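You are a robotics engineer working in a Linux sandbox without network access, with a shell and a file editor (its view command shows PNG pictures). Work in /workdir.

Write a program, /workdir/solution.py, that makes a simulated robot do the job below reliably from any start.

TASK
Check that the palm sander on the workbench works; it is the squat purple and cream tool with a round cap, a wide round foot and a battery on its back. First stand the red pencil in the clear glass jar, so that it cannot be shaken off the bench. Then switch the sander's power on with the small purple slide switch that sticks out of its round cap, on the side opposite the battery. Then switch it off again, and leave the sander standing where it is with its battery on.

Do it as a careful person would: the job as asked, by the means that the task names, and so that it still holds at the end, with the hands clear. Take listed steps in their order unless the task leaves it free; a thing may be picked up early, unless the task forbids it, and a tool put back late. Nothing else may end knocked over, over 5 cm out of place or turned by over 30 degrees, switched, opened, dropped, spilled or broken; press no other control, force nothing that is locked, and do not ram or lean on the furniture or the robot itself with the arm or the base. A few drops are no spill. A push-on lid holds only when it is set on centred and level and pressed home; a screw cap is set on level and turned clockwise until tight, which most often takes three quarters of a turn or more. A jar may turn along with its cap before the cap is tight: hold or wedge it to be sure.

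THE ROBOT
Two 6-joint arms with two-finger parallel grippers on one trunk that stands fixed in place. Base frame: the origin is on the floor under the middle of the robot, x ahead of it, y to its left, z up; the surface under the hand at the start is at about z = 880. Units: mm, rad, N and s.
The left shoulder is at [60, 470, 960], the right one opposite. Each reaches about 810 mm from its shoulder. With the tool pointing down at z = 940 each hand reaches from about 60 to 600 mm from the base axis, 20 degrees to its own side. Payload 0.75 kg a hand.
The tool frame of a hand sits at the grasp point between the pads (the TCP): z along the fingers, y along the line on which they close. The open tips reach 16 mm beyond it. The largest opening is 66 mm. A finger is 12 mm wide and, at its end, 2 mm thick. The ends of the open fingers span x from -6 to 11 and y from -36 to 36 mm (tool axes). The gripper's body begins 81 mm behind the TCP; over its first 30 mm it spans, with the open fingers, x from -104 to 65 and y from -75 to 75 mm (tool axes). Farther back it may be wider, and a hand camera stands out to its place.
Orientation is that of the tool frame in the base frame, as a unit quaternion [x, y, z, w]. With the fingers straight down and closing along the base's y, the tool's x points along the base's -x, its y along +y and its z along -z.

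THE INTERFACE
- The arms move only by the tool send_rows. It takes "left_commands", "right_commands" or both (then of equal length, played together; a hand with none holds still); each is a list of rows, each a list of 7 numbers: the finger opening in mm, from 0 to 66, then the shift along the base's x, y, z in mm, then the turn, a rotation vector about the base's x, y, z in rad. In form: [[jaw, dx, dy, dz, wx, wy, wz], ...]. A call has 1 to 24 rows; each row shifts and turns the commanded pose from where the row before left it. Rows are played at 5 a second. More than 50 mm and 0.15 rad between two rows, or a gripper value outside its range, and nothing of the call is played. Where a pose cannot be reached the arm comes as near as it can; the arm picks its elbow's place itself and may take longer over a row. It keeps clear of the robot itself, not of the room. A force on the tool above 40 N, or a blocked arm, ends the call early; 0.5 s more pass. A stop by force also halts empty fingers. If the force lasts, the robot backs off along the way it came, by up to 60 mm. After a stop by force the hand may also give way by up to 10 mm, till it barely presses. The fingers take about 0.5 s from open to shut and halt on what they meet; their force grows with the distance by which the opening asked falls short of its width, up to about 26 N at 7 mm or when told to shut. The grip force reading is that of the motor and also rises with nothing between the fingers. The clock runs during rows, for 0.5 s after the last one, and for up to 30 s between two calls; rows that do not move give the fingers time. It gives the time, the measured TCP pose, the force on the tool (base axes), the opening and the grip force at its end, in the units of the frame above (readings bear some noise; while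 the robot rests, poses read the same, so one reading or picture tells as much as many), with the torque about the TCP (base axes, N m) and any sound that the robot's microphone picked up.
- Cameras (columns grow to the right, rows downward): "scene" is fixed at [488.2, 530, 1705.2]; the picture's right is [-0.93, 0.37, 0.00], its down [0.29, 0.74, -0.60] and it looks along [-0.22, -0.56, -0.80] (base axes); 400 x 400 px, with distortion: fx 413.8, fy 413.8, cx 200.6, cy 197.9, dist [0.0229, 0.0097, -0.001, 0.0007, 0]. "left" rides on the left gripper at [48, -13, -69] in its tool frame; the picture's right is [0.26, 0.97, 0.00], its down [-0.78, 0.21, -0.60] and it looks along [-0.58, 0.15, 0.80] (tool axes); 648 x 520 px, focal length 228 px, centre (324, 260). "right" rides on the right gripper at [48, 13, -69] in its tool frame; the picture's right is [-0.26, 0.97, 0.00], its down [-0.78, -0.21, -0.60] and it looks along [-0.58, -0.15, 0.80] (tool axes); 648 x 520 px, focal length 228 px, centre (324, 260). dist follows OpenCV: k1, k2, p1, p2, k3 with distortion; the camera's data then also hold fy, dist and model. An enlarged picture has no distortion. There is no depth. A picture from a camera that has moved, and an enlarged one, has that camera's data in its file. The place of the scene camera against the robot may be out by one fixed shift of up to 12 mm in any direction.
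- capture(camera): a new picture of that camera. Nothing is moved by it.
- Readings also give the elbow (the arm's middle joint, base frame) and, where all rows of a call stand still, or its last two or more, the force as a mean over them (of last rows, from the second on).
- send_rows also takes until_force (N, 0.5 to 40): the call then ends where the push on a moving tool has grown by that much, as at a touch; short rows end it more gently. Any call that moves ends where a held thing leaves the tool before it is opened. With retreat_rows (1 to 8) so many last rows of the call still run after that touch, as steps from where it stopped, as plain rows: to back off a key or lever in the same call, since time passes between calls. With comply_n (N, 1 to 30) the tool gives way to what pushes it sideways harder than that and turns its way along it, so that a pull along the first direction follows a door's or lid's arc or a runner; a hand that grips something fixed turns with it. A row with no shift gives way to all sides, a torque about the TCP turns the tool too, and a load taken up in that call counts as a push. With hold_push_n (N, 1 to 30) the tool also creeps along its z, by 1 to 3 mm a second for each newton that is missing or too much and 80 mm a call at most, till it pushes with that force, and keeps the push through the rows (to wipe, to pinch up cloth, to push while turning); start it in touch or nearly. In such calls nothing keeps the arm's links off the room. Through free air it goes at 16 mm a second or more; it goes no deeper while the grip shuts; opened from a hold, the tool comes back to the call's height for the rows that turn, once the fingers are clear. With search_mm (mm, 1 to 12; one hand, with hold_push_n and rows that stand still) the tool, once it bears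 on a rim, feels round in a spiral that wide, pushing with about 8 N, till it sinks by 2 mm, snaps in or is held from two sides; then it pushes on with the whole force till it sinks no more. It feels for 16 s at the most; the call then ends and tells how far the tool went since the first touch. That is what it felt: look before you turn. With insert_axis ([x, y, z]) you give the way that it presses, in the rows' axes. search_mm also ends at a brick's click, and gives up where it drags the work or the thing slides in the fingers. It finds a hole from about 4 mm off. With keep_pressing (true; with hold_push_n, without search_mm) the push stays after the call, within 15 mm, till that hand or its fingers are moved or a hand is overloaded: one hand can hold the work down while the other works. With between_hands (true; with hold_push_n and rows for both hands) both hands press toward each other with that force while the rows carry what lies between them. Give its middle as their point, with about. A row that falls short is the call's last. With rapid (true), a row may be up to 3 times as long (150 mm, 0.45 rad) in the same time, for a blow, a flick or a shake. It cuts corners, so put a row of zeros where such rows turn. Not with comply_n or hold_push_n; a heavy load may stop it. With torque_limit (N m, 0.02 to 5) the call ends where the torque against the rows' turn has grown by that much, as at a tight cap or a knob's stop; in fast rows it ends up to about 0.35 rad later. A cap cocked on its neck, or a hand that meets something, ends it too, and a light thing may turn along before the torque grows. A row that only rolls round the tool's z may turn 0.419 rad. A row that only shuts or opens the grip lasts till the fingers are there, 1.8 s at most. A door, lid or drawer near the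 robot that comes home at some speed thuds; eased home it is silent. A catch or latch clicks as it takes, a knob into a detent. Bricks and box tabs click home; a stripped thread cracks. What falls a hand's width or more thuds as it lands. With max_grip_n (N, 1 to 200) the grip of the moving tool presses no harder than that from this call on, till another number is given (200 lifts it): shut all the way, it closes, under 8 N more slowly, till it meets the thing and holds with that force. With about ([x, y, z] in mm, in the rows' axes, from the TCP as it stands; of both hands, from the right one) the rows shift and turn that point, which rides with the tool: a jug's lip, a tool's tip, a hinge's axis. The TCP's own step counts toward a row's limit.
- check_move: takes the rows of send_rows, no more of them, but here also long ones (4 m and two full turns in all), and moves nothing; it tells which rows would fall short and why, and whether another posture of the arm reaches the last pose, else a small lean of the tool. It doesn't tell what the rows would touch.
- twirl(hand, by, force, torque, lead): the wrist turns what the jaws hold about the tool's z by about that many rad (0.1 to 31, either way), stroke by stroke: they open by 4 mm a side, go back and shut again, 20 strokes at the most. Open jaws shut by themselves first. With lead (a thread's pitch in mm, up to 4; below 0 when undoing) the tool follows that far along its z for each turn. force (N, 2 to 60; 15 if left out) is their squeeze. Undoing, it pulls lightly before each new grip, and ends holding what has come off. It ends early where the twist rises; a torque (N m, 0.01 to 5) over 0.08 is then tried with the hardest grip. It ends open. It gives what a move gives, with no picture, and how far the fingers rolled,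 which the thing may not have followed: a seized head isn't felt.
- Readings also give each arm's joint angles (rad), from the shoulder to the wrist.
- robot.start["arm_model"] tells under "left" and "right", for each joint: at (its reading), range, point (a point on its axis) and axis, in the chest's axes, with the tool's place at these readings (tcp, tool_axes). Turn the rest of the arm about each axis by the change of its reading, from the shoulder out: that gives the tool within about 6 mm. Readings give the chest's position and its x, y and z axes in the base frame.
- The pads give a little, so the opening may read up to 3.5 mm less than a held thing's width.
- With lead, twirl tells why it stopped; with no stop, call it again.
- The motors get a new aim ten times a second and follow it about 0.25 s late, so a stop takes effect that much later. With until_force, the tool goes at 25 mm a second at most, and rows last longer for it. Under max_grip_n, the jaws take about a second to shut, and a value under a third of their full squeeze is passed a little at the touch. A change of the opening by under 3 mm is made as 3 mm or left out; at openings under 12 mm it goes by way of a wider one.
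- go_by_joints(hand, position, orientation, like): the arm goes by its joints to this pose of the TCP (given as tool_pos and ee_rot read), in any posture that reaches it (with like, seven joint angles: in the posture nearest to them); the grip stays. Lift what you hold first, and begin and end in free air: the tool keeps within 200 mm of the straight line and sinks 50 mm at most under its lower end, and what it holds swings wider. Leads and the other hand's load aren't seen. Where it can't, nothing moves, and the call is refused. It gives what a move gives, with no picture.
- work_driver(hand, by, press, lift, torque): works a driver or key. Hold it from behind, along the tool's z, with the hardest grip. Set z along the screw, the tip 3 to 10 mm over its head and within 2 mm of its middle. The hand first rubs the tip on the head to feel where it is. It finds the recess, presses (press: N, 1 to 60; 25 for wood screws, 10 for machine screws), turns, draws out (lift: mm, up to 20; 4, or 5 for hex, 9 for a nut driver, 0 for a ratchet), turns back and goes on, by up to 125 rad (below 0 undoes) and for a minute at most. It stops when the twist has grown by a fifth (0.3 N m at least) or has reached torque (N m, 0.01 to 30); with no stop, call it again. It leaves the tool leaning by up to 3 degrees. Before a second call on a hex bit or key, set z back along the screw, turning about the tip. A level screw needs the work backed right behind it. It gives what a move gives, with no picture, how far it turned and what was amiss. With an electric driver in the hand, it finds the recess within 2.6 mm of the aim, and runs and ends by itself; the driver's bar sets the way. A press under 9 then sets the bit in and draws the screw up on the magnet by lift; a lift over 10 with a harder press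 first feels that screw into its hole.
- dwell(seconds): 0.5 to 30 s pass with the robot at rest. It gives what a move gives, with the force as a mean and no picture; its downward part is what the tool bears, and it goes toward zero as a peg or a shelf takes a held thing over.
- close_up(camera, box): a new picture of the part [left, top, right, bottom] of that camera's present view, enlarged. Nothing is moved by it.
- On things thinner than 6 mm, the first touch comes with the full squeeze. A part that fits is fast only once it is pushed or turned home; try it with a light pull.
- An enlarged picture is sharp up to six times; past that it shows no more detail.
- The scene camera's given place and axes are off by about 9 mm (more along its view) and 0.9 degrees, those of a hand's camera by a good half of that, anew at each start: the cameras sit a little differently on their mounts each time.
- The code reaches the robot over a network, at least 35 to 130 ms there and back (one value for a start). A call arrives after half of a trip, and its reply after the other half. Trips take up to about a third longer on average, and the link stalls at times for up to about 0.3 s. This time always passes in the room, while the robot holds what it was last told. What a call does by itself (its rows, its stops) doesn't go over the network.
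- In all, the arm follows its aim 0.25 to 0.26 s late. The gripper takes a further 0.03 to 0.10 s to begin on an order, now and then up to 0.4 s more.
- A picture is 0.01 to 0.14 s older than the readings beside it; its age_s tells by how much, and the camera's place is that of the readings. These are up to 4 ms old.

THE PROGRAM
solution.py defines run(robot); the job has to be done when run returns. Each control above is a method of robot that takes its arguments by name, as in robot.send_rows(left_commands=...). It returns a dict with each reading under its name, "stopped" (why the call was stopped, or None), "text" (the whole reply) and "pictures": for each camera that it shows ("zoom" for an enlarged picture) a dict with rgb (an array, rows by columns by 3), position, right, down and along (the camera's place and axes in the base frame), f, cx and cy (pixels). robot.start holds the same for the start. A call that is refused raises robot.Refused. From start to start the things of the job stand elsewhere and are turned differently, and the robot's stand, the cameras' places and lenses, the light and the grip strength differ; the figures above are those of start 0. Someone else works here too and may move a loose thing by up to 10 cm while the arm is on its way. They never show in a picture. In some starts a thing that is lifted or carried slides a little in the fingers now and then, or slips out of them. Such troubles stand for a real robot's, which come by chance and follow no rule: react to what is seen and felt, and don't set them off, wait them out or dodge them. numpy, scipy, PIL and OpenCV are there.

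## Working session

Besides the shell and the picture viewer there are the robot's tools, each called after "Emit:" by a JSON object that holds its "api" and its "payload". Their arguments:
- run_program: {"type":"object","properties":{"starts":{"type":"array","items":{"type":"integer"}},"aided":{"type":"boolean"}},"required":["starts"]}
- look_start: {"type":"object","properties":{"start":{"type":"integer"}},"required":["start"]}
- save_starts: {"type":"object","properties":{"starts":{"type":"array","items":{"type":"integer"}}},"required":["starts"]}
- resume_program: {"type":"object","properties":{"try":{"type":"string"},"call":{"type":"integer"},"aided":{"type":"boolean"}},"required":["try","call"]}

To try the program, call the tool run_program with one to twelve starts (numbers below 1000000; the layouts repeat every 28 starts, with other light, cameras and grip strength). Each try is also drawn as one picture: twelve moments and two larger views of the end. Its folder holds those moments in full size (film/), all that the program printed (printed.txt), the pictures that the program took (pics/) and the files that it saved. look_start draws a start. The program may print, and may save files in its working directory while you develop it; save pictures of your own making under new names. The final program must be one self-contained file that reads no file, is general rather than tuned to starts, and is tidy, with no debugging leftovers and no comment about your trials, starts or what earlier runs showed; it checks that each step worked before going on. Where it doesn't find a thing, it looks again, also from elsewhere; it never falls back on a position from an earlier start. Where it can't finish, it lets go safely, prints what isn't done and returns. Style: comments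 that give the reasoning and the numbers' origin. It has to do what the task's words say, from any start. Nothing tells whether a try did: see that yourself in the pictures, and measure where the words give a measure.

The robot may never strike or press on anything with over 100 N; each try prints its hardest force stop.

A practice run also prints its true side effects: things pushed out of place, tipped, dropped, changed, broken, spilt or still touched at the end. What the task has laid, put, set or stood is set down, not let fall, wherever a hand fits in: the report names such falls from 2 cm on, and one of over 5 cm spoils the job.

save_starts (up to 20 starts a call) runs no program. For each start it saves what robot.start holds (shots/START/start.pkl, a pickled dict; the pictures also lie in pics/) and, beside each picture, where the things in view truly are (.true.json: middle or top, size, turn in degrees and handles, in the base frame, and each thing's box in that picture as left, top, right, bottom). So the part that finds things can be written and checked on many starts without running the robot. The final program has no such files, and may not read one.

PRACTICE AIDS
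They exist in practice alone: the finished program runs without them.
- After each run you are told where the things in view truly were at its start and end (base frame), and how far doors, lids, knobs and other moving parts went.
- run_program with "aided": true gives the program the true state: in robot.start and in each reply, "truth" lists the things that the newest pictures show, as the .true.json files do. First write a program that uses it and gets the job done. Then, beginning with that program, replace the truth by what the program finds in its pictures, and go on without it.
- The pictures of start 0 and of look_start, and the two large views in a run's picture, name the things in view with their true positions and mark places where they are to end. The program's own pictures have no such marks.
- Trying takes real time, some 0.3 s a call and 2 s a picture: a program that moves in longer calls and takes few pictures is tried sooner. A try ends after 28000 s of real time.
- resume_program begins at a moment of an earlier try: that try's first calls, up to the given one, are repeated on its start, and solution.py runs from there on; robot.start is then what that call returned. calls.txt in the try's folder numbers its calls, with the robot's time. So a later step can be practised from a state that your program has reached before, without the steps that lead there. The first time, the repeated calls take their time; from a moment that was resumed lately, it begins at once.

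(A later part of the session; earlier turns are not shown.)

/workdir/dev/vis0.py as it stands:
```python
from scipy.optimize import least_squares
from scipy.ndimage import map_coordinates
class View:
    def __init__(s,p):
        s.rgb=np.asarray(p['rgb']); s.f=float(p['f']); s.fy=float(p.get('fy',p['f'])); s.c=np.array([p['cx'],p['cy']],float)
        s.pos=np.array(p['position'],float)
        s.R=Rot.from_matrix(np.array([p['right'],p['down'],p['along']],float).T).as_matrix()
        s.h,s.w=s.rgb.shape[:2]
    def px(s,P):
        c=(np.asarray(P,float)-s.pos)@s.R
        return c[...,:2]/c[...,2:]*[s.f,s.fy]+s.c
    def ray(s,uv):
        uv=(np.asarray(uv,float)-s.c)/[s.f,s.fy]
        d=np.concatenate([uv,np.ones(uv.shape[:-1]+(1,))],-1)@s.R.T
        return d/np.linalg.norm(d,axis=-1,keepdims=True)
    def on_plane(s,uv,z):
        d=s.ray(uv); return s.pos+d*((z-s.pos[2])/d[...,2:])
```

```bash
cd /workdir; cat dev/fit_sander.py; cat dev/fit_finger.py; cat dev/e_common.py; cat dev/e5.py
```

```text
exec(open('base.py').read()); exec(open('vis0.py').read())
from mont import mont
PH=np.linspace(0,2*np.pi,96,endpoint=False)
def rings(prof): return np.concatenate([np.c_[r*np.cos(PH),r*np.sin(PH),z+0*PH] for r,z in prof])
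def box(lo,hi,rad=2.0):
    lo=np.array(lo)+rad; hi=np.array(hi)-rad
    d=np.array([[i,j,k] for i in(-1,0,1) for j in(-1,0,1) for k in(-1,0,1) if (i,j,k)!=(0,0,0)],float); d/=np.linalg.norm(d,axis=1)[:,None]
    C=np.array([[x,y,z] for x in(lo[0],hi[0]) for y in(lo[1],hi[1]) for z in(lo[2],hi[2])])
    return (C[:,None]+rad*d[None]).reshape(-1,3)
names=dict(padz=9,skr=60,skz=16,topr=38,topz=47,cr0=35.5,cz0=49,crm=33,czm=72,cr1=37,cz1=107,kr0=38,kr1=41.3,kr2=42,kr3=40,kr4=34,kz4=136.5,kz5=140.5,sx=49,sy0=-12.5,sy1=3.5,sz0=115,sz1=129)
def model(m):
    return [('foot',1,rings([(61.5,1.6),(61.5,m['padz']),(m['skr'],m['skz']),(m['topr'],m['topz']),(m['cr0'],m['cz0'])])),
            ('cream',2,rings([(m['cr0'],m['cz0']),(m['crm'],m['czm'])])),
            ('cream2',2,rings([(m['crm'],m['czm']),(m['cr1'],m['cz1'])])),
            ('cap',1,rings([(m['kr0'],m['cz1']),(m['kr1'],115),(m['kr2'],122),(m['kr3'],130),(m['kr4'],m['kz4']),(20,m['kz5']),(0.1,142)])),
            ('switch',1,box([39,m['sy0'],m['sz0']],[m['sx'],m['sy1'],m['sz1']]))]
def place(pose,P): return P@rot(pose[3:]).T@rz(-90).T+pose[:3]
def purple(rgb):
    a=cv2.GaussianBlur(rgb.astype(np.float32),(0,0),1)+8
    return np.log(a[...,2]/a[...,1])+0.5*np.log(a[...,0]/a[...,1])
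def samples(v,pose,parts,step=5):
    lab=np.zeros((v.h,v.w),np.uint8); cls=[0]; hulls=[]
    for k,(n,c,P) in enumerate(parts):
        uv=v.px(place(pose,P)); idx=cv2.convexHull(uv.astype(np.float32),returnPoints=False)[:,0]
        cv2.fillConvexPoly(lab,np.round(uv[idx]*16).astype(np.int32),k+1,shift=4); cls.append(c); hulls.append((idx,uv[idx]))
    cls=np.array(cls); out=[]
    for k,(idx,h) in enumerate(hulls):
        e=np.roll(h,-1,0)-h; l=np.linalg.norm(e,axis=1); cum=np.r_[0,np.cumsum(l)]
        s=np.arange(0,cum[-1],step if parts[k][0]!='switch' else 2); i=np.searchsorted(cum,s,'right')-1; t=(s-cum[i])/l[i]
        p=h[i]+e[i]*t[:,None]; n=np.c_[e[i,1],-e[i,0]]/l[i,None]; n*=np.sign(np.sum(n*(p-h.mean(0)),1))[:,None]
        ok=(p[:,0]>6)&(p[:,0]<v.w-7)&(p[:,1]>6)&(p[:,1]<v.h-7)
        i,t,p,n=i[ok],t[ok],p[ok],n[ok]
        g=lambda q: lab[np.round(q[:,1]).astype(int),np.round(q[:,0]).astype(int)]
        a,b=g(p-3*n),g(p+3*n)
        ok=(a==k+1)&(b<k+1)&((cls[a]==1)!=(cls[b]==1))
        sg=1 if parts[k][1]==1 else -1
        out.append((k,idx[i][ok],np.roll(idx,-1)[i][ok],t[ok],p[ok],sg*n[ok]))
    return out
def measure(v,S,rng):
    if not hasattr(v,'G'): v.G=cv2.GaussianBlur(v.rgb[...,1].astype(np.float32),(0,0),0.8); v.P=purple(v.rgb)
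    out=[]
    for k,i0,i1,t,p,n in S:
        s=np.arange(-rng-5,rng+5.01,0.5); q=p[:,None]+s[None,:,None]*n[:,None]
        G=map_coordinates(v.G,[q[...,1],q[...,0]],order=1,mode='nearest'); Pu=map_coordinates(v.P,[q[...,1],q[...,0]],order=1,mode='nearest')
        d=G[:,11:-9]-G[:,9:-11]; c=s[10:-10]
        sc=d*np.clip((Pu[:,2:-18]-Pu[:,18:-2]-0.05)/0.1,0,1)*(Pu[:,2:-18]>0.12)*np.exp(-0.5*(c/rng)**2)
        j=np.clip(sc.argmax(1),1,len(c)-2); r=np.arange(len(j)); ok=sc[r,j]>6
        a,b,cc=d[r,j-1],d[r,j],d[r,j+1]; off=c[j]+0.5*np.clip(0.5*(a-cc)/np.minimum(a-2*b+cc,-1e-6),-1,1)
        out.append((k,i0[ok],i1[ok],t[ok],(p+off[:,None]*n)[ok],n[ok]))
    return out
def resid(v,pose,parts,M):
    r=[]
    for k,i0,i1,t,p,n in M:
        P=parts[k][2]; a=v.px(place(pose,P[i0])); b=v.px(place(pose,P[i1]))
        r.append(np.sum((a+(b-a)*t[:,None]-p)*n,1))
    return np.concatenate(r)
def draw(v,pose,parts,M=None):
    im=cv2.resize(v.rgb,None,fx=2,fy=2,interpolation=cv2.INTER_CUBIC)[...,::-1].copy()
    for k,i0,i1,t,p,n in samples(v,pose,parts,3):
        for u in p: cv2.circle(im,tuple(((u+.25)*2).astype(int)),1,(0,255,0),-1)
    if M:
        for k,i0,i1,t,p,n in M:
            for u in p: cv2.circle(im,tuple(((u+.25)*2).astype(int)),1,(0,0,255),-1)
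    return im
if __name__=='__main__':
    V=[]
    for run in ['004','005']:
        for tag,k,r in pickle.load(open(f'../runs/{run}_start2/log.pkl','rb')):
            if k in('right','scene') and 'zoom' in r['pictures'] and tag!='sz': V.append(View(r['pictures']['zoom']))
    m=dict(names); poses=[np.array([400,-80,880,0,0,0.]) for v in V]
    parts=model(m)
    for i,v in enumerate(V):
        for rng in [40,40,30,30,20,20,12,8,5]:
            M=measure(v,samples(v,poses[i],parts),rng)
            p0=np.array([400,-80,880,0,0,0.])
            poses[i]=least_squares(lambda x:np.r_[resid(v,x,parts,M),(x-p0)*np.array([.1,.1,.1,30,30,30])*(1+rng/4)],poses[i],loss='cauchy',f_scale=rng/4,x_scale=[1,1,1,.01,.01,.01]).x
        print(i,poses[i][:3],np.degrees(poses[i][3:]),np.median(np.abs(resid(v,poses[i],parts,M))))
    keys=list(m); m0=np.array([m[k] for k in keys],float)
    for rng in [6,5,4,3]:
        Ms=[measure(v,samples(v,p,parts),rng) for v,p in zip(V,poses)]
        def f(x):
            pp=model(dict(zip(keys,x[:len(keys)]))); X=x[len(keys):].reshape(-1,6)
            return np.concatenate([resid(v,p,pp,M) for v,p,M in zip(V,X,Ms)]+[(x[:len(keys)]-m0)*0.3,X[:,5]*30,(X[0,3:])*1000])
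        x=np.r_[[m[k] for k in keys],np.ravel(poses)]
        s=least_squares(f,x,loss='soft_l1',f_scale=0.5,x_scale=np.r_[np.ones(len(keys)),np.tile([1,1,1,.01,.01,.01],len(V))],max_nfev=15)
        m=dict(zip(keys,s.x)); poses=list(s.x[len(keys):].reshape(-1,6)); parts=model(m)
        print({k:round(float(a),1) for k,a in m.items()},np.median(np.abs(s.fun)))
    for i,v in enumerate(V):
        Rs=rot(poses[i][3:]); Rw=rz(-90)@Rs@rz(90)
        cam=np.array([400,-80,880])+Rw.T@(v.pos-poses[i][:3])
        print(i,'cam true-read',cam-v.pos,'rot err',np.degrees(Rot.from_matrix(Rw.T).as_rotvec()))
    pickle.dump((m,poses),open('sander_fit.pkl','wb'))
    mont([draw(v,p,parts,M) for v,p,M in zip(V,poses,Ms)],'../pics/m.png',4,500,400)
    mont([draw(V[i],poses[i],parts,Ms[i]) for i in (2,5,6,9)],'../pics/m2.png',2,1000,800)
exec(open('base.py').read()); exec(open('vis0.py').read())
from mont import mont
m=dict(xa=8.,xb=-2.,y0=0.,t=1.5,xa2=17.,xb2=-12.,y1=2.,t2=13.,t3=13.,zb=16.)
def finger(m,op,sg):
    h=op/2
    P=np.array([[m['xa'],h+m['y0'],16],[m['xb'],h+m['y0'],m['zb']],[m['xa'],h+m['y0']+m['t'],16],[m['xb'],h+m['y0']+m['t'],m['zb']],
      [m['xa2'],h+m['y1'],-20],[m['xb2'],h+m['y1'],-20],[m['xa2'],h+m['t2'],-20],[m['xb2'],h+m['t3'],-20]])
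    return P*[1,sg,1]
def nominal(side):
    s=1 if side=='left' else -1
    al=np.array([-48,13*s,69.])/np.linalg.norm([48,13,69]); 
    return s
def intool(p,r,side):
    v=View(p); R=Rot.from_quat(r[side+'_ee_rot']).as_matrix(); v.pos=R.T@(v.pos-r[side+'_tool_pos']); v.R=R.T@v.R; return v
def mv(x,P): return (P-[0,0,16])@rot(x[3:]).T+[0,0,16]+x[:3]
def samples(v,x,m,op):
    out=[]
    for sg in(1,-1):
        P=finger(m,op,sg); uv=v.px(mv(x,P)); idx=cv2.convexHull(uv.astype(np.float32),returnPoints=False)[:,0]
        for a,b in zip(idx,np.roll(idx,-1)):
            if min(a,b)>=4: continue
            e=uv[b]-uv[a]; l=np.linalg.norm(e); n=np.array([e[1],-e[0]])/l; n*=np.sign(n@(uv[a]-uv.mean(0)))
            t=np.arange(1.5,l-1,2 if max(a,b)<4 else 4)/l
            for tt in t:
                p=uv[a]+e*tt; z=P[a,2]+(P[b,2]-P[a,2])*tt
                if z>-10 and 4<p[0]<v.w-5 and 4<p[1]<v.h-5: out.append((sg,a,b,tt,*p,*n))
    return np.array(out)
def measure(v,S,rng):
    if not hasattr(v,'G'): v.G=cv2.GaussianBlur(v.rgb[...,0].astype(np.float32),(0,0),0.7)
    p=S[:,4:6]; n=S[:,6:8]; s=np.arange(-rng-3,rng+3.01,0.5); q=p[:,None]+s[None,:,None]*n[:,None]
    G=map_coordinates(v.G,[q[...,1],q[...,0]],order=1,mode='nearest'); d=G[:,7:-5]-G[:,5:-7]; c=s[6:-6]
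    sc=d*(G[:,:-12]<90)*(G[:,12:]>110)*np.exp(-.5*(c/rng)**2)
    j=np.clip(sc.argmax(1),1,len(c)-2); r=np.arange(len(j)); ok=sc[r,j]>10
    a,b,cc=d[r,j-1],d[r,j],d[r,j+1]; off=c[j]+0.5*np.clip(0.5*(a-cc)/np.minimum(a-2*b+cc,-1e-6),-1,1)
    M=S.copy(); M[:,4:6]+=off[:,None]*n; return M[ok]
def resid(v,x,m,op,M):
    uv={sg:v.px(mv(x,finger(m,op,sg))) for sg in(1,-1)}; U=np.stack([uv[-1],uv[1]]); k=(M[:,0]>0).astype(int)
    a=U[k,M[:,1].astype(int)]; b=U[k,M[:,2].astype(int)]; e=b-a; n=np.c_[e[:,1],-e[:,0]]/np.linalg.norm(e,axis=1)[:,None]
    return np.sum((a-M[:,4:6])*n,1)
if __name__=='__main__':
    V=[]
    for tag,k,r in pickle.load(open('../runs/006_start12/log.pkl','rb')):
        if k=='move': last=r
        if k in('left','right'): V.append((int(k=='left'),intool(r['pictures']['zoom'],last,k),last[k+'_opening'])); print(k,V[-1][1].pos,np.round(V[-1][1].R.T,3).tolist(),V[-1][2])
    g=2
    for s in range(0,28):
        d=pickle.load(open(f'../shots/{s}/start.pkl','rb'))
        for k in('left','right'):
            v=intool(d['pictures'][k],d,k)
            if s<6: print(s,k,v.pos,v.f,v.R[:,2]*100,[a for a in d['pictures'][k]])
            V.append((g,v,d[k+'_opening'])); g+=1
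    X=np.zeros((g,6)); keys=list(m); m0=np.array([m[k] for k in keys]); W=np.array([1/3,1/3,1/3,150,150,150])
    for rng in (20,14,8,5,3,2):
        Ms=[measure(v,samples(v,X[i],m,op),rng*v.f/228 if rng>4 else rng) for i,v,op in V]
        def f(x):
            mm=dict(zip(keys,x[:len(keys)])); XX=x[len(keys):].reshape(-1,6)
            return np.concatenate([resid(v,XX[i],mm,op,M) for (i,v,op),M in zip(V,Ms)]+[(XX*W).ravel(),(x[:len(keys)]-m0)*.2])
        from scipy.sparse import lil_matrix
        x=np.r_[[m[k] for k in keys],X.ravel()]; sp=lil_matrix((len(f(x)),len(x))); o=0
        for (i,v,op),M in zip(V,Ms):
            sp[o:o+len(M),:len(keys)]=1; sp[o:o+len(M),len(keys)+6*i:len(keys)+6*i+6]=1; o+=len(M)
        for j in range(6*g): sp[o+j,len(keys)+j]=1
        for j in range(len(keys)): sp[o+6*g+j,j]=1
        s=least_squares(f,x,jac_sparsity=sp,loss='soft_l1',f_scale=max(.5,rng/8),x_scale=np.r_[np.ones(len(keys)),np.tile([1,1,1,.02,.02,.02],g)],max_nfev=30)
        m=dict(zip(keys,s.x)); X=s.x[len(keys):].reshape(-1,6); print({k:round(float(a),2) for k,a in m.items()},np.median(np.abs(s.fun)))
    print(X[:,:3].mean(0),X[:,:3].std(0),np.degrees(X[:,3:].mean(0)),np.degrees(X[:,3:].std(0))); print(np.c_[X[:12,:3],np.degrees(X[:12,3:])])
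    ims=[]
    for (i,v,op),M in list(zip(V,Ms))[:12]:
        im=v.rgb[...,::-1].copy()
        for u in samples(v,X[i],m,op)[:,4:6]: cv2.circle(im,tuple(np.round(u).astype(int)),1,(0,255,0),-1)
        ims.append(im); print(i,op,len(M),np.sqrt(np.mean(resid(v,X[i],m,op,M)**2)))
    mont([ims[i] for i in (0,3,4,5,8,11)],'../pics/m.png',3)
np.set_printoptions(precision=2, suppress=True, linewidth=200)
import types
def loadmod(src):
    m=types.ModuleType('m'); exec(src,m.__dict__); return m
FS=loadmod(SRC_FS); FF=loadmod(SRC_FF)
def oldview(M,v):
    return M.View(dict(rgb=v.rgb,f=v.f[0],cx=v.c[0],cy=v.c[1],position=v.pose.p,right=v.pose.R[:,0],down=v.pose.R[:,1],along=v.pose.R[:,2]))
FM={'xa': 7.96, 'xb': -1.96, 'y0': -0.12, 't': 1.64, 'xa2': 15.11, 'xb2': -14.49, 'y1': 3.33, 't2': 17.68, 't3': 13.0, 'zb': 15.9}
SM={'padz': 9.0, 'skr': 59.2, 'skz': 14.1, 'topr': 35.6, 'topz': 45.8, 'cr0': 36.1, 'cz0': 47.3, 'crm': 34.1, 'czm': 63.5, 'cr1': 35.5, 'cz1': 105.9, 'kr0': 35.8, 'kr1': 41.8, 'kr2': 42.3, 'kr3': 40.4, 'kr4': 36.6, 'kz4': 134.6, 'kz5': 139.7, 'sx': 49.1, 'sy0': -12.3, 'sy1': 3.6, 'sz0': 114.3, 'sz1': 127.9}
def calib(A):
    V=[]
    for j in (50,25):
        A.grip(j); v=A.look([205,160,445,352]); v.pose=A.pose.inverse()@v.pose; V.append((oldview(FF,v),A.opening))
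    x=np.zeros(6)
    for rng in (60,40,20,8,4,2):
        Ms=[FF.measure(v,FF.samples(v,x,FM,op),rng) for v,op in V]
        s=least_squares(lambda x:np.concatenate([FF.resid(v,x,FM,op,M) for (v,op),M in zip(V,Ms)]+[x*[.3,.3,.3,300,300,300]]),x,loss='soft_l1',f_scale=max(.5,rng/8),x_scale=[1,1,1,.02,.02,.02]); x=s.x
    print('calib',x[:3],np.degrees(x[3:]),np.median(np.abs(s.fun)))
    R=rot(x[3:]); A.mount=Pose(np.array([0,0,16])-R@[0,0,16]+x[:3],R).inverse()
def fit(A,x0,rngs=(30,20,12,8,5,3)):
    v=oldview(FS,A.look([194,120,494,360])); parts=FS.model(SM); x=x0.copy()
    for rng in rngs:
        M=FS.measure(v,FS.samples(v,x,parts),rng)
        s=least_squares(lambda x:np.r_[FS.resid(v,x,parts,M),(x-x0)*np.array([.1,.1,.1,30,30,100])*(1+rng/4)],x,loss='cauchy',f_scale=rng/4,x_scale=[1,1,1,.01,.01,.01]); x=s.x
    T=Pose(x[:3],rot([0,0,-np.pi/2])@rot(x[3:]))
    print('fit',x[:3],np.degrees(x[3:]),np.median(np.abs(s.fun)),'tip in sander',T.inverse()(A.pose([3,0,16])))
    return x,T
def tr(r,tag=''):
    T={t['name']:t for t in r['truth']}
    print(tag,r.get('time_s'),[(n,T[n]['centre'],T[n].get('yaw'),T[n].get('now')) for n in('palm sander','sander switch','pencil') if n in T],{k:v for k,v in r.items() if k in('right_opening','right_finger_force','right_ft_force','right_tool_pos','stopped')},[l for l in r['text'].split('\n') if not l.startswith(('left','right','chest','time'))])
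np.set_printoptions(precision=2, suppress=True, linewidth=200)
import types
def loadmod(src):
    m=types.ModuleType('m'); exec(src,m.__dict__); return m
FS=loadmod(SRC_FS); FF=loadmod(SRC_FF)
def oldview(M,v):
    return M.View(dict(rgb=v.rgb,f=v.f[0],cx=v.c[0],cy=v.c[1],position=v.pose.p,right=v.pose.R[:,0],down=v.pose.R[:,1],along=v.pose.R[:,2]))
FM={'xa': 7.96, 'xb': -1.96, 'y0': -0.12, 't': 1.64, 'xa2': 15.11, 'xb2': -14.49, 'y1': 3.33, 't2': 17.68, 't3': 13.0, 'zb': 15.9}
SM={'padz': 9.0, 'skr': 59.2, 'skz': 14.1, 'topr': 35.6, 'topz': 45.8, 'cr0': 36.1, 'cz0': 47.3, 'crm': 34.1, 'czm': 63.5, 'cr1': 35.5, 'cz1': 105.9, 'kr0': 35.8, 'kr1': 41.8, 'kr2': 42.3, 'kr3': 40.4, 'kr4': 36.6, 'kz4': 134.6, 'kz5': 139.7, 'sx': 49.1, 'sy0': -12.3, 'sy1': 3.6, 'sz0': 114.3, 'sz1': 127.9}
def calib(A):
    V=[]
    for j in (50,25):
        A.grip(j); v=A.look([205,160,445,352]); v.pose=A.pose.inverse()@v.pose; V.append((oldview(FF,v),A.opening))
    x=np.zeros(6)
    for rng in (60,40,20,8,4,2):
        Ms=[FF.measure(v,FF.samples(v,x,FM,op),rng) for v,op in V]
        s=least_squares(lambda x:np.concatenate([FF.resid(v,x,FM,op,M) for (v,op),M in zip(V,Ms)]+[x*[.3,.3,.3,300,300,300]]),x,loss='soft_l1',f_scale=max(.5,rng/8),x_scale=[1,1,1,.02,.02,.02]); x=s.x
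    print('calib',x[:3],np.degrees(x[3:]),np.median(np.abs(s.fun)))
    R=rot(x[3:]); A.mount=Pose(np.array([0,0,16])-R@[0,0,16]+x[:3],R).inverse()
def fit(A,x0,rngs=(30,20,12,8,5,3)):
    v=oldview(FS,A.look([194,120,494,360])); parts=FS.model(SM); x=x0.copy()
    for rng in rngs:
        M=FS.measure(v,FS.samples(v,x,parts),rng)
        s=least_squares(lambda x:np.r_[FS.resid(v,x,parts,M),(x-x0)*np.array([.1,.1,.1,30,30,100])*(1+rng/4)],x,loss='cauchy',f_scale=rng/4,x_scale=[1,1,1,.01,.01,.01]); x=s.x
    T=Pose(x[:3],rot([0,0,-np.pi/2])@rot(x[3:]))
    print('fit',x[:3],np.degrees(x[3:]),np.median(np.abs(s.fun)),'tip in sander',T.inverse()(A.pose([3,0,16])))
    return x,T
def tr(r,tag=''):
    T={t['name']:t for t in r['truth']}
    print(tag,r.get('time_s'),[(n,T[n]['centre'],T[n].get('yaw'),T[n].get('now')) for n in('palm sander','sander switch','pencil') if n in T],{k:v for k,v in r.items() if k in('right_opening','right_finger_force','right_ft_force','right_tool_pos','stopped')},[l for l in r['text'].split('\n') if not l.startswith(('left','right','chest','time'))])

def run(robot):
  try:
    R=Arm(robot,'right')
    T={t['name']:t for t in robot.start['truth']}
    c=np.array(T['medium sanding disc']['centre']); c[2]=880
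    Rh=hand_facing(np.array([0,1.,0]),np.radians(20))
    R.go(Pose(c+[0,-200,220],Rh)); calib(R); R.grip(30)
    R.settle(Pose(c+[0,-70,190],Rh),within=3)
    x,S=fit(R,np.r_[c,0,0,0])
    for tipS in ([55,-4.4,135],[50,-4.4,120],[48,-4.4,113],[48,-4.4,113]):
        R.settle(Pose(S(tipS)-Rh@[3,0,16],Rh),stride=8,within=1.2)
        x,S=fit(R,x,(8,5,3))
    R.grip(0,rows=2,max_grip_n=20); tr(R.reply,'pinch'); x,S=fit(R,x,(8,5,3))
    R.play([R.command]*4,hold_push_n=6,insert_axis=[0,0,-1],keep_pressing=False); tr(R.reply,'press'); print(R.reply['text']); x,S=fit(R,x,(8,5,3))
    for i in range(6):
        R.play([R.command.shifted([3,0,0])],hold_push_n=6,insert_axis=[0,0,-1]); tr(R.reply,'slide'); x,S=fit(R,x,(8,5,3))
    print(R.reply['text'])
    R.grip(60)
    for i in range(5):
        tr(robot.dwell(seconds=1)); tr(robot.capture(camera='scene'))
  finally:
    pickle.dump(LOG,open('log.pkl','wb'))
```

```bash
cd /workdir; cat summ.py; python3 summ.py; cat dev/mont.py; cat shots/0/pics/000_scene.true.json | head -c 3000; python3 -c "
import pickle
d=pickle.load(open('shots/0/start.pkl','rb'))
print(d['arm_model'])"
```

```text
import json,pickle,numpy as np
for s in range(28):
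    d=pickle.load(open(f'shots/{s}/start.pkl','rb'))
    th={}
    for c in ['scene','left','right']:
        for t in json.load(open(f'shots/{s}/pics/000_{c}.true.json'))['things']: th[t['name']]=t
    print(s,'L',d['left_tool_pos'],'R',d['right_tool_pos'],'cam',d['pictures']['scene']['position'])
    for n,t in th.items():
        if n in('pencil','glass brush jar','palm sander','four amp hour battery'): print('    ',n,t['centre'],t['size'],t['yaw'],t['foot_top_z'])
    print('     others',[(n,t['centre'][:2]) for n,t in th.items() if n not in('pencil','glass brush jar','palm sander','four amp hour battery','medium sanding disc')])
0 L [263.5, 121.7, 1173.8] R [300.8, -470.0, 1157.8] cam [ 488.2  530.  1705.2]
     pencil [408.0, 110.0, 884.0] [172.0, 8.0, 8.0] -176.0 [880.0, 888.0]
     glass brush jar [456.0, 293.0, 934.0] [72.0, 71.0, 108.0] 124.0 [880.0, 988.0]
     four amp hour battery [450.0, 45.0, 972.0] [52.0, 72.0, 112.0] -90.0 [916.0, 1028.0]
     palm sander [452.0, -30.0, 951.0] [123.0, 128.0, 140.0] -90.0 [881.0, 1022.0]
     others [('sanding block', [610.0, -457.0]), ('steel parts dish', [625.0, -585.0]), ('pine cleat', [592.0, 210.0])]
1 L [264.2, 120.6, 1173.9] R [304.9, -180.6, 1175.2] cam [ 643.8  403.8 1689.4]
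     pencil [344.0, 84.0, 884.0] [172.0, 8.0, 8.0] -70.0 [880.0, 888.0]
     glass brush jar [447.0, 262.0, 934.0] [72.0, 71.0, 108.0] -76.0 [880.0, 988.0]
     palm sander [452.0, -80.0, 951.0] [123.0, 128.0, 140.0] -90.0 [881.0, 1022.0]
     four amp hour battery [450.0, -5.0, 972.0] [52.0, 72.0, 112.0] -90.0 [916.0, 1028.0]
     others [('sander switch', [446.0, -125.0]), ('purple driver bit', [605.0, -184.0]), ('pine cleat', [592.0, 160.0]), ('purple driver trigger', [661.0, -136.0])]
2 L [300.6, 470.3, 1172.7] R [266.0, -116.2, 1174.7] cam [ 773.  -386.5 1535.1]
     pencil [336.0, 248.0, 884.0] [172.0, 8.0, 8.0] 168.0 [880.0, 888.0]
     glass brush jar [383.0, 84.0, 934.0] [72.0, 71.0, 108.0] -15.0 [880.0, 988.0]
     four amp hour battery [400.0, -5.0, 972.0] [52.0, 72.0, 112.0] -90.0 [916.0, 1028.0]
     palm sander [402.0, -80.0, 951.0] [123.0, 128.0, 140.0] -90.0 [881.0, 1022.0]
     others [('sander switch', [395.0, -125.0]), ('purple driver bit', [555.0, -184.0]), ('coarse sanding disc', [580.0, 365.0]), ('thick pine board', [590.0, 590.0]), ('purple driver trigger', [611.0, -136.0])]
3 L [300.4, 470.1, 1171.4] R [268.3, -231.2, 1176.0] cam [ 620.4  423.4 1801.5]
     pencil [284.0, 39.0, 884.0] [172.0, 8.0, 8.0] 92.0 [880.0, 888.0]
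     glass brush jar [422.0, 123.0, 934.0] [72.0, 71.0, 108.0] 121.0 [880.0, 988.0]
     palm sander [402.0, -130.0, 951.0] [123.0, 128.0, 140.0] -90.0 [881.0, 1022.0]
     four amp hour battery [400.0, -55.0, 972.0] [52.0, 72.0, 112.0] -90.0 [916.0, 1028.0]
     others [('sander switch', [395.0, -175.0]), ('purple driver bit', [554.0, -234.0]), ('thick pine board', [590.0, 540.0]), ('coarse sanding disc', [580.0, 315.0]), ('purple driver trigger', [611.0, -186.0])]
4 L [300.4, 470.0, 1171.3] R [291.6, -202.3, 1175.4] cam [ 585.2  586.6 1732.9]
     pencil [307.0, 91.0, 884.0] [172.0, 8.0, 8.0] -95.0 [880.0, 888.0]
     glass brush jar [428.0, 107.0, 934.0] [72.0, 71.0, 108.0] -146.0 [880.0, 988.0]
     palm sander [452.0, -80.0, 951.0] [123.0, 128.0, 140.0] -90.0 [881.0, 1022.0]
     four amp hour battery [450.0, -5.0, 972.0] [52.0, 72.0, 112.0] -90.0 [916.0, 1028.0]
     others [('sander switch', [446.0, -125.0]), ('purple driver bit', [605.0, -184.0])]
5 L [254.5, 138.6, 1175.2] R [270.2, -106.4, 1174.2] cam [ 919.6  164.8 1618.4]
     pencil [389.0, 329.0, 884.0] [172.0, 8.0, 8.0] -34.0 [880.0, 888.0]
     glass brush jar [442.0, 133.0, 934.0] [72.0, 71.0, 108.0] -110.0 [880.0, 988.0]
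     four amp hour battery [450.0, 45.0, 972.0] [52.0, 72.0, 112.0] -90.0 [916.0, 1028.0]
     palm sander [452.0, -30.0, 951.0] [123.0, 128.0, 140.0] -90.0 [881.0, 1022.0]
     others [('sander switch', [445.0, -75.0]), ('purple driver bit', [605.0, -134.0]), ('pine cleat', [592.0, 210.0])]
6 L [253.5, 141.1, 1175.3] R [274.5, -93.4, 1173.7] cam [ 591.5  586.9 1522. ]
     pencil [362.0, 208.0, 884.0] [172.0, 8.0, 8.0] -88.0 [880.0, 888.0]
     glass brush jar [288.0, 155.0, 934.0] [72.0, 71.0, 108.0] -159.0 [880.0, 988.0]
     four amp hour battery [400.0, 45.0, 972.0] [52.0, 72.0, 112.0] -90.0 [916.0, 1028.0]
     palm sander [402.0, -30.0, 951.0] [123.0, 128.0, 140.0] -90.0 [881.0, 1022.0]
     others [('sander switch', [395.0, -75.0]), ('purple driver bit', [555.0, -134.0]), ('fourth cleat screw', [542.0, 132.0]), ('third cleat screw', [542.0, 184.0]), ('second cleat screw', [542.0, 236.0]), ('pine cleat', [542.0, 210.0]), ('purple driver trigger', [611.0, -86.0]), ('impact driver', [636.0, -76.0])]
7 L [257.7, 133.4, 1175.4] R [272.1, -102.2, 1174.7] cam [ 550.4 -533.7 1559.2]
     pencil [256.0, 88.0, 884.0] [172.0, 8.0, 8.0] 84.0 [880.0, 888.0]
     glass brush jar [440.0, 288.0, 934.0] [72.0, 71.0, 108.0] -105.0 [880.0, 988.0]
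     four amp hour battery [400.0, 45.0, 972.0] [52.0, 72.0, 112.0] -90.0 [916.0, 1028.0]
     palm sander [402.0, -30.0, 951.0] [123.0, 128.0, 140.0] -90.0 [881.0, 1022.0]
     others [('sander switch', [396.0, -75.0]), ('purple driver bit', [555.0, -134.0]), ('pine cleat', [542.0, 210.0]), ('purple driver trigger', [611.0, -86.0])]
8 L [300.4, 470.1, 1171.4] R [284.3, -211.3, 1175.7] cam [ 234.4  636.6 1768.6]
     pencil [317.0, 53.0, 884.0] [172.0, 8.0, 8.0] 86.0 [880.0, 888.0]
     glass brush jar [456.0, 141.0, 934.0] [72.0, 71.0, 108.0] 130.0 [880.0, 988.0]
     palm sander [452.0, -130.0, 951.0] [123.0, 128.0, 140.0] -90.0 [881.0, 1022.0]
     four amp hour battery [450.0, -55.0, 972.0] [52.0, 72.0, 112.0] -90.0 [916.0, 1028.0]
     others [('sander switch', [446.0, -175.0]), ('purple driver bit', [605.0, -234.0]), ('thick pine board', [640.0, 540.0])]
9 L [300.7, 469.8, 1168.9] R [266.0, -115.3, 1174.7] cam [ 869.9  -61.3 1640. ]
     pencil [287.0, 145.0, 884.0] [172.0, 8.0, 8.0] -144.0 [879.0, 888.0]
     glass brush jar [413.0, 158.0, 934.0] [72.0, 71.0, 108.0] 9.0 [880.0, 988.0]
     four amp hour battery [400.0, -5.0, 972.0] [52.0, 72.0, 112.0] -90.0 [916.0, 1028.0]
     palm sander [402.0, -80.0, 951.0] [123.0, 128.0, 140.0] -90.0 [881.0, 1022.0]
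     others [('sander switch', [395.0, -125.0]), ('purple driver bit', [555.0, -184.0]), ('thick pine board', [590.0, 590.0]), ('coarse sanding disc', [580.0, 365.0]), ('purple driver trigger', [611.0, -136.0])]
10 L [258.8, 130.2, 1174.7] R [300.6, -469.9, 1158.6] cam [ 630.5  512.4 1703.6]
     pencil [345.0, 311.0, 884.0] [172.0, 8.0, 8.0] 43.0 [880.0, 888.0]
     glass brush jar [349.0, 117.0, 934.0] [72.0, 71.0, 108.0] 129.0 [880.0, 988.0]
     four amp hour battery [450.0, 45.0, 972.0] [52.0, 72.0, 112.0] -90.0 [916.0, 1028.0]
     palm sander [452.0, -30.0, 951.0] [123.0, 128.0, 140.0] -90.0 [881.0, 1022.0]
     others [('sanding block', [610.0, -457.0]), ('second cleat screw', [592.0, 236.0]), ('steel parts dish', [625.0, -585.0]), ('pine cleat', [592.0, 210.0])]
11 L [262.9, 124.3, 1175.0] R [260.6, -128.4, 1174.9] cam [ 603.1 -471.6 1613.3]
     pencil [437.0, 103.0, 884.0] [172.0, 8.0, 8.0] 99.0 [880.0, 888.0]
     glass brush jar [513.0, 271.0, 934.0] [72.0, 71.0, 108.0] -40.0 [880.0, 988.0]
     four amp hour battery [550.0, 45.0, 972.0] [52.0, 72.0, 112.0] -90.0 [916.0, 1028.0]
     palm sander [552.0, -30.0, 951.0] [123.0, 128.0, 140.0] -90.0 [881.0, 1022.0]
     others [('sander switch', [546.0, -75.0])]
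12 L [271.5, 103.6, 1174.8] R [273.3, -99.4, 1174.5] cam [ 889.9   42.6 1568.4]
     pencil [321.0, 253.0, 884.0] [172.0, 8.0, 8.0] -54.0 [880.0, 888.0]
     glass brush jar [395.0, 90.0, 934.0] [72.0, 71.0, 108.0] -18.0 [880.0, 988.0]
     four amp hour battery [629.0, -12.0, 917.0] [52.0, 72.0, 112.0] -90.0 [880.0, 954.0]
     palm sander [402.0, -80.0, 951.0] [123.0, 128.0, 140.0] -90.0 [881.0, 1022.0]
     others [('sander switch', [396.0, -125.0]), ('third cleat screw', [542.0, 134.0]), ('fourth cleat screw', [542.0, 82.0]), ('second cleat screw', [542.0, 186.0]), ('purple driver bit', [555.0, -184.0]), ('pine cleat', [542.0, 160.0]), ('first cleat screw', [542.0, 238.0]), ('purple driver trigger', [611.0, -136.0]), ('impact driver', [636.0, -126.0])]
13 L [300.6, 470.0, 1171.7] R [304.1, -182.4, 1175.0] cam [ 723.9 -518.5 1540.3]
     pencil [314.0, 102.0, 884.0] [172.0, 8.0, 8.0] -104.0 [880.0, 888.0]
     glass brush jar [431.0, 154.0, 934.0] [72.0, 71.0, 108.0] 76.0 [880.0, 988.0]
     palm sander [452.0, -130.0, 951.0] [123.0, 128.0, 140.0] -90.0 [881.0, 1022.0]
     four amp hour battery [450.0, -55.0, 972.0] [52.0, 72.0, 112.0] -90.0 [916.0, 1028.0]
     others [('sander switch', [446.0, -175.0]), ('purple driver bit', [605.0, -234.0]), ('purple driver trigger', [661.0, -186.0]), ('thick pine board', [640.0, 540.0]), ('fourth cleat screw', [592.0, 32.0])]
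14 L [264.7, 118.1, 1174.9] R [252.3, -142.4, 1174.9] cam [ 768.3 -606.  1869.3]
     pencil [278.0, 190.0, 884.0] [172.0, 8.0, 8.0] 90.0 [880.0, 888.0]
     glass brush jar [382.0, 155.0, 934.0] [72.0, 71.0, 108.0] 78.0 [880.0, 988.0]
     four amp hour battery [400.0, -5.0, 972.0] [52.0, 72.0, 112.0] -90.0 [916.0, 1028.0]
     palm sander [402.0, -80.0, 951.0] [123.0, 128.0, 140.0] -90.0 [881.0, 1022.0]
     others [('sander switch', [396.0, -125.0]), ('pine cleat', [542.0, 160.0]), ('purple driver bit', [555.0, -184.0]), ('purple driver trigger', [611.0, -136.0])]
15 L [300.6, 470.2, 1170.6] R [255.4, -138.3, 1175.1] cam [ 785.6 -334.  1571.5]
     pencil [311.0, 182.0, 884.0] [172.0, 8.0, 8.0] 95.0 [880.0, 888.0]
     glass brush jar [400.0, 141.0, 934.0] [72.0, 71.0, 108.0] -99.0 [880.0, 988.0]
     four amp hour battery [400.0, -5.0, 972.0] [52.0, 72.0, 112.0] -90.0 [916.0, 1028.0]
     palm sander [402.0, -80.0, 951.0] [123.0, 128.0, 140.0] -90.0 [881.0, 1022.0]
     others [('sander switch', [395.0, -125.0]), ('purple driver bit', [555.0, -184.0]), ('coarse sanding disc', [580.0, 365.0]), ('thick pine board', [590.0, 590.0]), ('purple driver trigger', [611.0, -136.0])]
16 L [265.3, 118.0, 1174.6] R [302.6, -184.0, 1174.9] cam [ 570.8 -522.6 1604.7]
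     pencil [361.0, 186.0, 884.0] [172.0, 8.0, 8.0] 79.0 [880.0, 888.0]
     glass brush jar [457.0, 117.0, 934.0] [72.0, 71.0, 108.0] 21.0 [880.0, 988.0]
     palm sander [502.0, -80.0, 951.0] [123.0, 128.0, 140.0] -90.0 [881.0, 1022.0]
     four amp hour battery [500.0, -5.0, 972.0] [52.0, 72.0, 112.0] -90.0 [916.0, 1028.0]
     others [('sander switch', [496.0, -125.0]), ('purple driver bit', [655.0, -184.0])]
17 L [273.0, 99.7, 1173.9] R [258.3, -131.6, 1174.8] cam [1096.6 -538.  1640.1]
     pencil [370.0, 232.0, 884.0] [172.0, 8.0, 8.0] -123.0 [880.0, 888.0]
     glass brush jar [383.0, 101.0, 934.0] [72.0, 71.0, 108.0] -83.0 [880.0, 988.0]
     four amp hour battery [400.0, -5.0, 972.0] [52.0, 72.0, 112.0] -90.0 [916.0, 1028.0]
     palm sander [402.0, -80.0, 951.0] [123.0, 128.0, 140.0] -90.0 [881.0, 1022.0]
     others [('sander switch', [395.0, -125.0]), ('pine cleat', [542.0, 160.0]), ('purple driver bit', [555.0, -184.0]), ('purple driver trigger', [611.0, -136.0])]
18 L [300.9, 469.6, 1172.9] R [266.3, -116.0, 1175.1] cam [ 613.7 -348.6 1777.2]
     pencil [315.0, 196.0, 884.0] [172.0, 8.0, 8.0] -114.0 [880.0, 888.0]
     glass brush jar [421.0, 163.0, 934.0] [72.0, 71.0, 108.0] 146.0 [880.0, 988.0]
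     four amp hour battery [450.0, -55.0, 972.0] [52.0, 72.0, 112.0] -90.0 [916.0, 1028.0]
     palm sander [452.0, -130.0, 951.0] [123.0, 128.0, 140.0] -90.0 [881.0, 1022.0]
     others [('sander switch', [445.0, -175.0]), ('thick pine board', [640.0, 540.0]), ('purple driver bit', [604.0, -234.0])]
19 L [285.1, 211.1, 1175.5] R [300.9, -470.2, 1158.5] cam [ 339.4  941.5 1870.5]
     pencil [442.0, 199.0, 884.0] [172.0, 8.0, 8.0] 36.0 [880.0, 888.0]
     glass brush jar [481.0, 363.0, 934.0] [72.0, 71.0, 108.0] -25.0 [880.0, 988.0]
     four amp hour battery [450.0, 145.0, 972.0] [52.0, 72.0, 112.0] -90.0 [916.0, 1028.0]
     palm sander [452.0, 70.0, 951.0] [123.0, 128.0, 140.0] -90.0 [881.0, 1022.0]
     others [('steel parts dish', [625.0, -485.0]), ('sanding block', [610.0, -357.0]), ('pine cleat', [592.0, 310.0])]
20 L [259.4, 132.3, 1174.5] R [300.5, -469.8, 1157.8] cam [1050.4  200.1 1952.2]
     pencil [269.0, 217.0, 884.0] [172.0, 8.0, 8.0] 62.0 [880.0, 888.0]
     glass brush jar [389.0, 267.0, 934.0] [72.0, 71.0, 108.0] -89.0 [880.0, 988.0]
     four amp hour battery [400.0, 45.0, 972.0] [52.0, 72.0, 112.0] -90.0 [916.0, 1028.0]
     palm sander [402.0, -30.0, 951.0] [123.0, 128.0, 140.0] -90.0 [881.0, 1022.0]
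     others [('sander switch', [396.0, -75.0]), ('sanding block', [560.0, -457.0]), ('steel parts dish', [575.0, -585.0]), ('pine cleat', [542.0, 210.0]), ('pencilled plywood panel', [580.0, -300.0])]
21 L [291.7, 202.5, 1175.2] R [300.4, -470.2, 1158.3] cam [ 765.8  478.6 1664.5]
     pencil [320.0, 228.0, 884.0] [172.0, 8.0, 8.0] 59.0 [880.0, 888.0]
     glass brush jar [455.0, 350.0, 934.0] [72.0, 71.0, 108.0] -137.0 [880.0, 988.0]
     four amp hour battery [450.0, 145.0, 972.0] [52.0, 72.0, 112.0] -90.0 [916.0, 1028.0]
     palm sander [452.0, 70.0, 951.0] [123.0, 128.0, 140.0] -90.0 [881.0, 1022.0]
     others [('sander switch', [446.0, 25.0]), ('fourth cleat screw', [592.0, 232.0]), ('steel parts dish', [625.0, -485.0]), ('sanding block', [610.0, -357.0]), ('pine cleat', [592.0, 310.0])]
22 L [300.7, 470.0, 1171.9] R [265.7, -117.1, 1174.7] cam [1193.4  260.  1890.9]
     pencil [359.0, 186.0, 884.0] [172.0, 8.0, 8.0] -126.0 [880.0, 888.0]
     glass brush jar [499.0, 91.0, 934.0] [72.0, 71.0, 108.0] 96.0 [880.0, 988.0]
     four amp hour battery [450.0, -5.0, 972.0] [52.0, 72.0, 112.0] -90.0 [916.0, 1028.0]
     palm sander [452.0, -80.0, 951.0] [123.0, 128.0, 140.0] -90.0 [881.0, 1022.0]
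     others [('sander switch', [445.0, -125.0]), ('purple driver bit', [605.0, -184.0])]
23 L [264.3, 119.7, 1174.6] R [258.8, -131.8, 1174.5] cam [1258.7   31.  1629.8]
     pencil [391.0, 72.0, 884.0] [172.0, 8.0, 8.0] -121.0 [880.0, 888.0]
     glass brush jar [388.0, 242.0, 934.0] [72.0, 71.0, 108.0] -107.0 [880.0, 988.0]
     four amp hour battery [400.0, -5.0, 972.0] [52.0, 72.0, 112.0] -90.0 [916.0, 1028.0]
     palm sander [402.0, -80.0, 951.0] [123.0, 128.0, 140.0] -90.0 [881.0, 1022.0]
     others [('sander switch', [395.0, -125.0]), ('pine cleat', [542.0, 160.0]), ('purple driver bit', [555.0, -184.0]), ('purple driver trigger', [611.0, -136.0])]
24 L [300.4, 470.0, 1171.0] R [260.7, -128.2, 1174.3] cam [ 982.6  298.4 1542.6]
     pencil [336.0, 247.0, 884.0] [172.0, 8.0, 8.0] -124.0 [880.0, 888.0]
     glass brush jar [458.0, 86.0, 934.0] [72.0, 71.0, 108.0] 59.0 [880.0, 988.0]
     four amp hour battery [450.0, -5.0, 972.0] [52.0, 72.0, 112.0] -90.0 [916.0, 1028.0]
     palm sander [452.0, -80.0, 951.0] [123.0, 128.0, 140.0] -90.0 [881.0, 1022.0]
     others [('sander switch', [446.0, -125.0]), ('purple driver bit', [605.0, -184.0])]
25 L [300.7, 470.1, 1171.8] R [300.4, -188.4, 1174.6] cam [-201.9 -391.5 1560.5]
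     pencil [332.0, 132.0, 884.0] [172.0, 8.0, 8.0] 76.0 [880.0, 888.0]
     glass brush jar [424.0, 173.0, 934.0] [72.0, 71.0, 108.0] 117.0 [880.0, 988.0]
     palm sander [402.0, -80.0, 951.0] [123.0, 128.0, 140.0] -90.0 [881.0, 1022.0]
     four amp hour battery [400.0, -5.0, 972.0] [52.0, 72.0, 112.0] -90.0 [916.0, 1028.0]
     others [('sander switch', [396.0, -125.0]), ('purple driver bit', [555.0, -184.0]), ('purple driver trigger', [611.0, -136.0]), ('coarse sanding disc', [580.0, 365.0]), ('thick pine board', [590.0, 590.0]), ('pencilled plywood panel', [580.0, -350.0]), ('impact driver', [636.0, -126.0])]
26 L [264.4, 119.8, 1174.2] R [269.1, -109.3, 1175.0] cam [ 401.5  528.2 1672.7]
     pencil [281.0, 223.0, 884.0] [172.0, 8.0, 8.0] -85.0 [880.0, 888.0]
     glass brush jar [363.0, 195.0, 934.0] [72.0, 71.0, 108.0] 90.0 [880.0, 988.0]
     four amp hour battery [400.0, 45.0, 972.0] [52.0, 72.0, 112.0] -90.0 [916.0, 1028.0]
     palm sander [402.0, -30.0, 951.0] [123.0, 128.0, 140.0] -90.0 [881.0, 1022.0]
     others [('sander switch', [395.0, -75.0]), ('purple driver bit', [555.0, -134.0]), ('pine cleat', [542.0, 210.0]), ('first cleat screw', [542.0, 288.0]), ('purple driver trigger', [611.0, -86.0])]
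27 L [300.3, 469.9, 1172.6] R [295.4, -196.1, 1175.2] cam [ 310.2  611.2 1778.5]
     pencil [317.0, 42.0, 884.0] [172.0, 8.0, 8.0] 66.0 [880.0, 888.0]
     glass brush jar [483.0, 173.0, 934.0] [72.0, 71.0, 108.0] 26.0 [880.0, 988.0]
     palm sander [452.0, -80.0, 951.0] [123.0, 128.0, 140.0] -90.0 [881.0, 1022.0]
     four amp hour battery [450.0, -5.0, 972.0] [52.0, 72.0, 112.0] -90.0 [916.0, 1028.0]
     others [('sander switch', [446.0, -125.0]), ('purple driver bit', [605.0, -184.0])]
import sys,cv2,numpy as np
def mont(files,out,cols=3,w=648,h=520):
    ims=[]
    for f in files:
        im=cv2.imread(f) if isinstance(f,str) else f
        s=min(w/im.shape[1],h/im.shape[0]); im=cv2.resize(im,None,fx=s,fy=s,interpolation=cv2.INTER_AREA if s<1 else cv2.INTER_CUBIC)
        c=np.zeros((h,w,3),np.uint8); c[:im.shape[0],:im.shape[1]]=im[:h,:w]
        if isinstance(f,str): cv2.putText(c,f[-32:],(4,14),0,0.5,(0,255,255),1)
        ims.append(c)
    while len(ims)%cols: ims.append(ims[0]*0)
    cv2.imwrite(out,np.vstack([np.hstack(ims[i:i+cols]) for i in range(0,len(ims),cols)]))
if __name__=='__main__':
    cols=int(sys.argv[1]); w=int(sys.argv[2]); mont(sys.argv[3:],'/workdir/pics/m.png',cols,w,int(w*520/648))
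{"time_s": 0.0, "things": [{"name": "pencil", "centre": [408.0, 110.0, 884.0], "size": [172.0, 8.0, 8.0], "yaw": -176.0, "tilt": 0, "foot_top_z": [880.0, 888.0], "box": [115, 263, 189, 298]}, {"name": "glass brush jar", "centre": [456.0, 293.0, 934.0], "size": [72.0, 71.0, 108.0], "yaw": 124.0, "tilt": 0, "foot_top_z": [880.0, 988.0], "box": [134, 334, 178, 390]}, {"name": "four amp hour battery", "centre": [450.0, 45.0, 972.0], "size": [52.0, 72.0, 112.0], "yaw": -90.0, "tilt": 0, "foot_top_z": [916.0, 1028.0], "box": [96, 216, 142, 269]}, {"name": "palm sander", "centre": [452.0, -30.0, 951.0], "size": [123.0, 128.0, 140.0], "yaw": -90.0, "tilt": 0, "foot_top_z": [881.0, 1022.0], "box": [85, 189, 143, 258]}, {"name": "medium sanding disc", "centre": [450.0, -30.0, 881.0], "size": [125.0, 125.0, 2.0], "yaw": -90.0, "tilt": 180, "foot_top_z": [880.0, 881.0], "box": [90, 229, 143, 259]}, {"name": "sanding block", "centre": [610.0, -457.0, 895.0], "size": [110.0, 62.0, 30.0], "yaw": -6.0, "tilt": 0, "foot_top_z": [880.0, 910.0], "box": [-2, 120, 42, 149]}, {"name": "steel parts dish", "centre": [625.0, -585.0, 901.0], "size": [144.0, 140.0, 41.0], "yaw": -90.0, "tilt": 0, "foot_top_z": [880.0, 921.0], "box": [-3, 85, 31, 122]}, {"name": "pine cleat", "centre": [592.0, 210.0, 894.0], "size": [220.0, 80.0, 28.0], "yaw": -90.0, "tilt": 0, "foot_top_z": [880.0, 908.0], "box": [44, 295, 112, 402]}]}{'left': {'at': [1.04179, 0.28955, 0.00017, 0.78383, 0.00087, 2.08218, 1.04144], 'range': [[-3.05433, 3.05433], [-1.81514, 1.22173], [0.0, 0.0], [0.03491, 3.10669], [-3.05433, 3.05433], [-1.8326, 2.19911], [-3.05433, 3.05433]], 'point': [[60.0, 470.0, -48.0], [60.0, 470.0, 0.0], [60.0, 470.0, 0.0], [132.0, 346.8, 270.5], [220.7, 195.1, 366.0], [265.1, 119.2, 413.7], [264.3, 120.4, 308.9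]], 'axis': [[0.0, 0.0, -1.0], [0.8633, 0.5047, 0.0], [0.0, 0.0, 0.0], [0.8633, 0.5047, 0.0], [-0.4436, 0.7587, -0.4772], [0.8635, 0.5044, -0.0007], [0.0077, -0.0117, 0.9999]], 'slides': [False, False, False, False, False, False, False], 'tcp': [263.6, 121.6, 213.9], 'tool_axes': [[-1.0, -0.0002, 0.0069], [-0.0001, 0.9999, 0.0117], [-0.0069, 0.0117, -0.9999]]}, 'right': {'at': [-0.00035, -0.33493, 0.0, 1.58441, 0.00052, 1.90101, 0.00035], 'range': [[-3.05433, 3.05433], [-1.81514, 1.22173], [0.0, 0.0], [0.03491, 3.10669], [-3.05433, 3.05433], [-1.8326, 2.19911], [-3.05433, 3.05433]], 'point': [[60.0, -470.0, -48.1], [60.0, -470.0, 0.0], [60.0, -470.0, 0.0], [17.6, -470.0, 302.9], [207.4, -470.1, 366.1], [302.3, -470.1, 397.7], [301.3, -470.0, 292.9]], 'axis': [[0.0, 0.0, 1.0], [0.0004, 1.0, 0.0], [0.0, 0.0, 0.0], [0.0004, 1.0, 0.0], [0.9488, -0.0003, 0.3158], [0.0002, 1.0, 0.0005], [-0.009, 0.0005, -1.0]], 'slides': [False, False, False, False, False, False, False], 'tcp': [300.6, -470.0, 197.9], 'tool_axes': [[-1.0, 0.0014, 0.0082], [0.0014, 1.0, 0.0005], [-0.0082, 0.0005, -1.0]]}}
```

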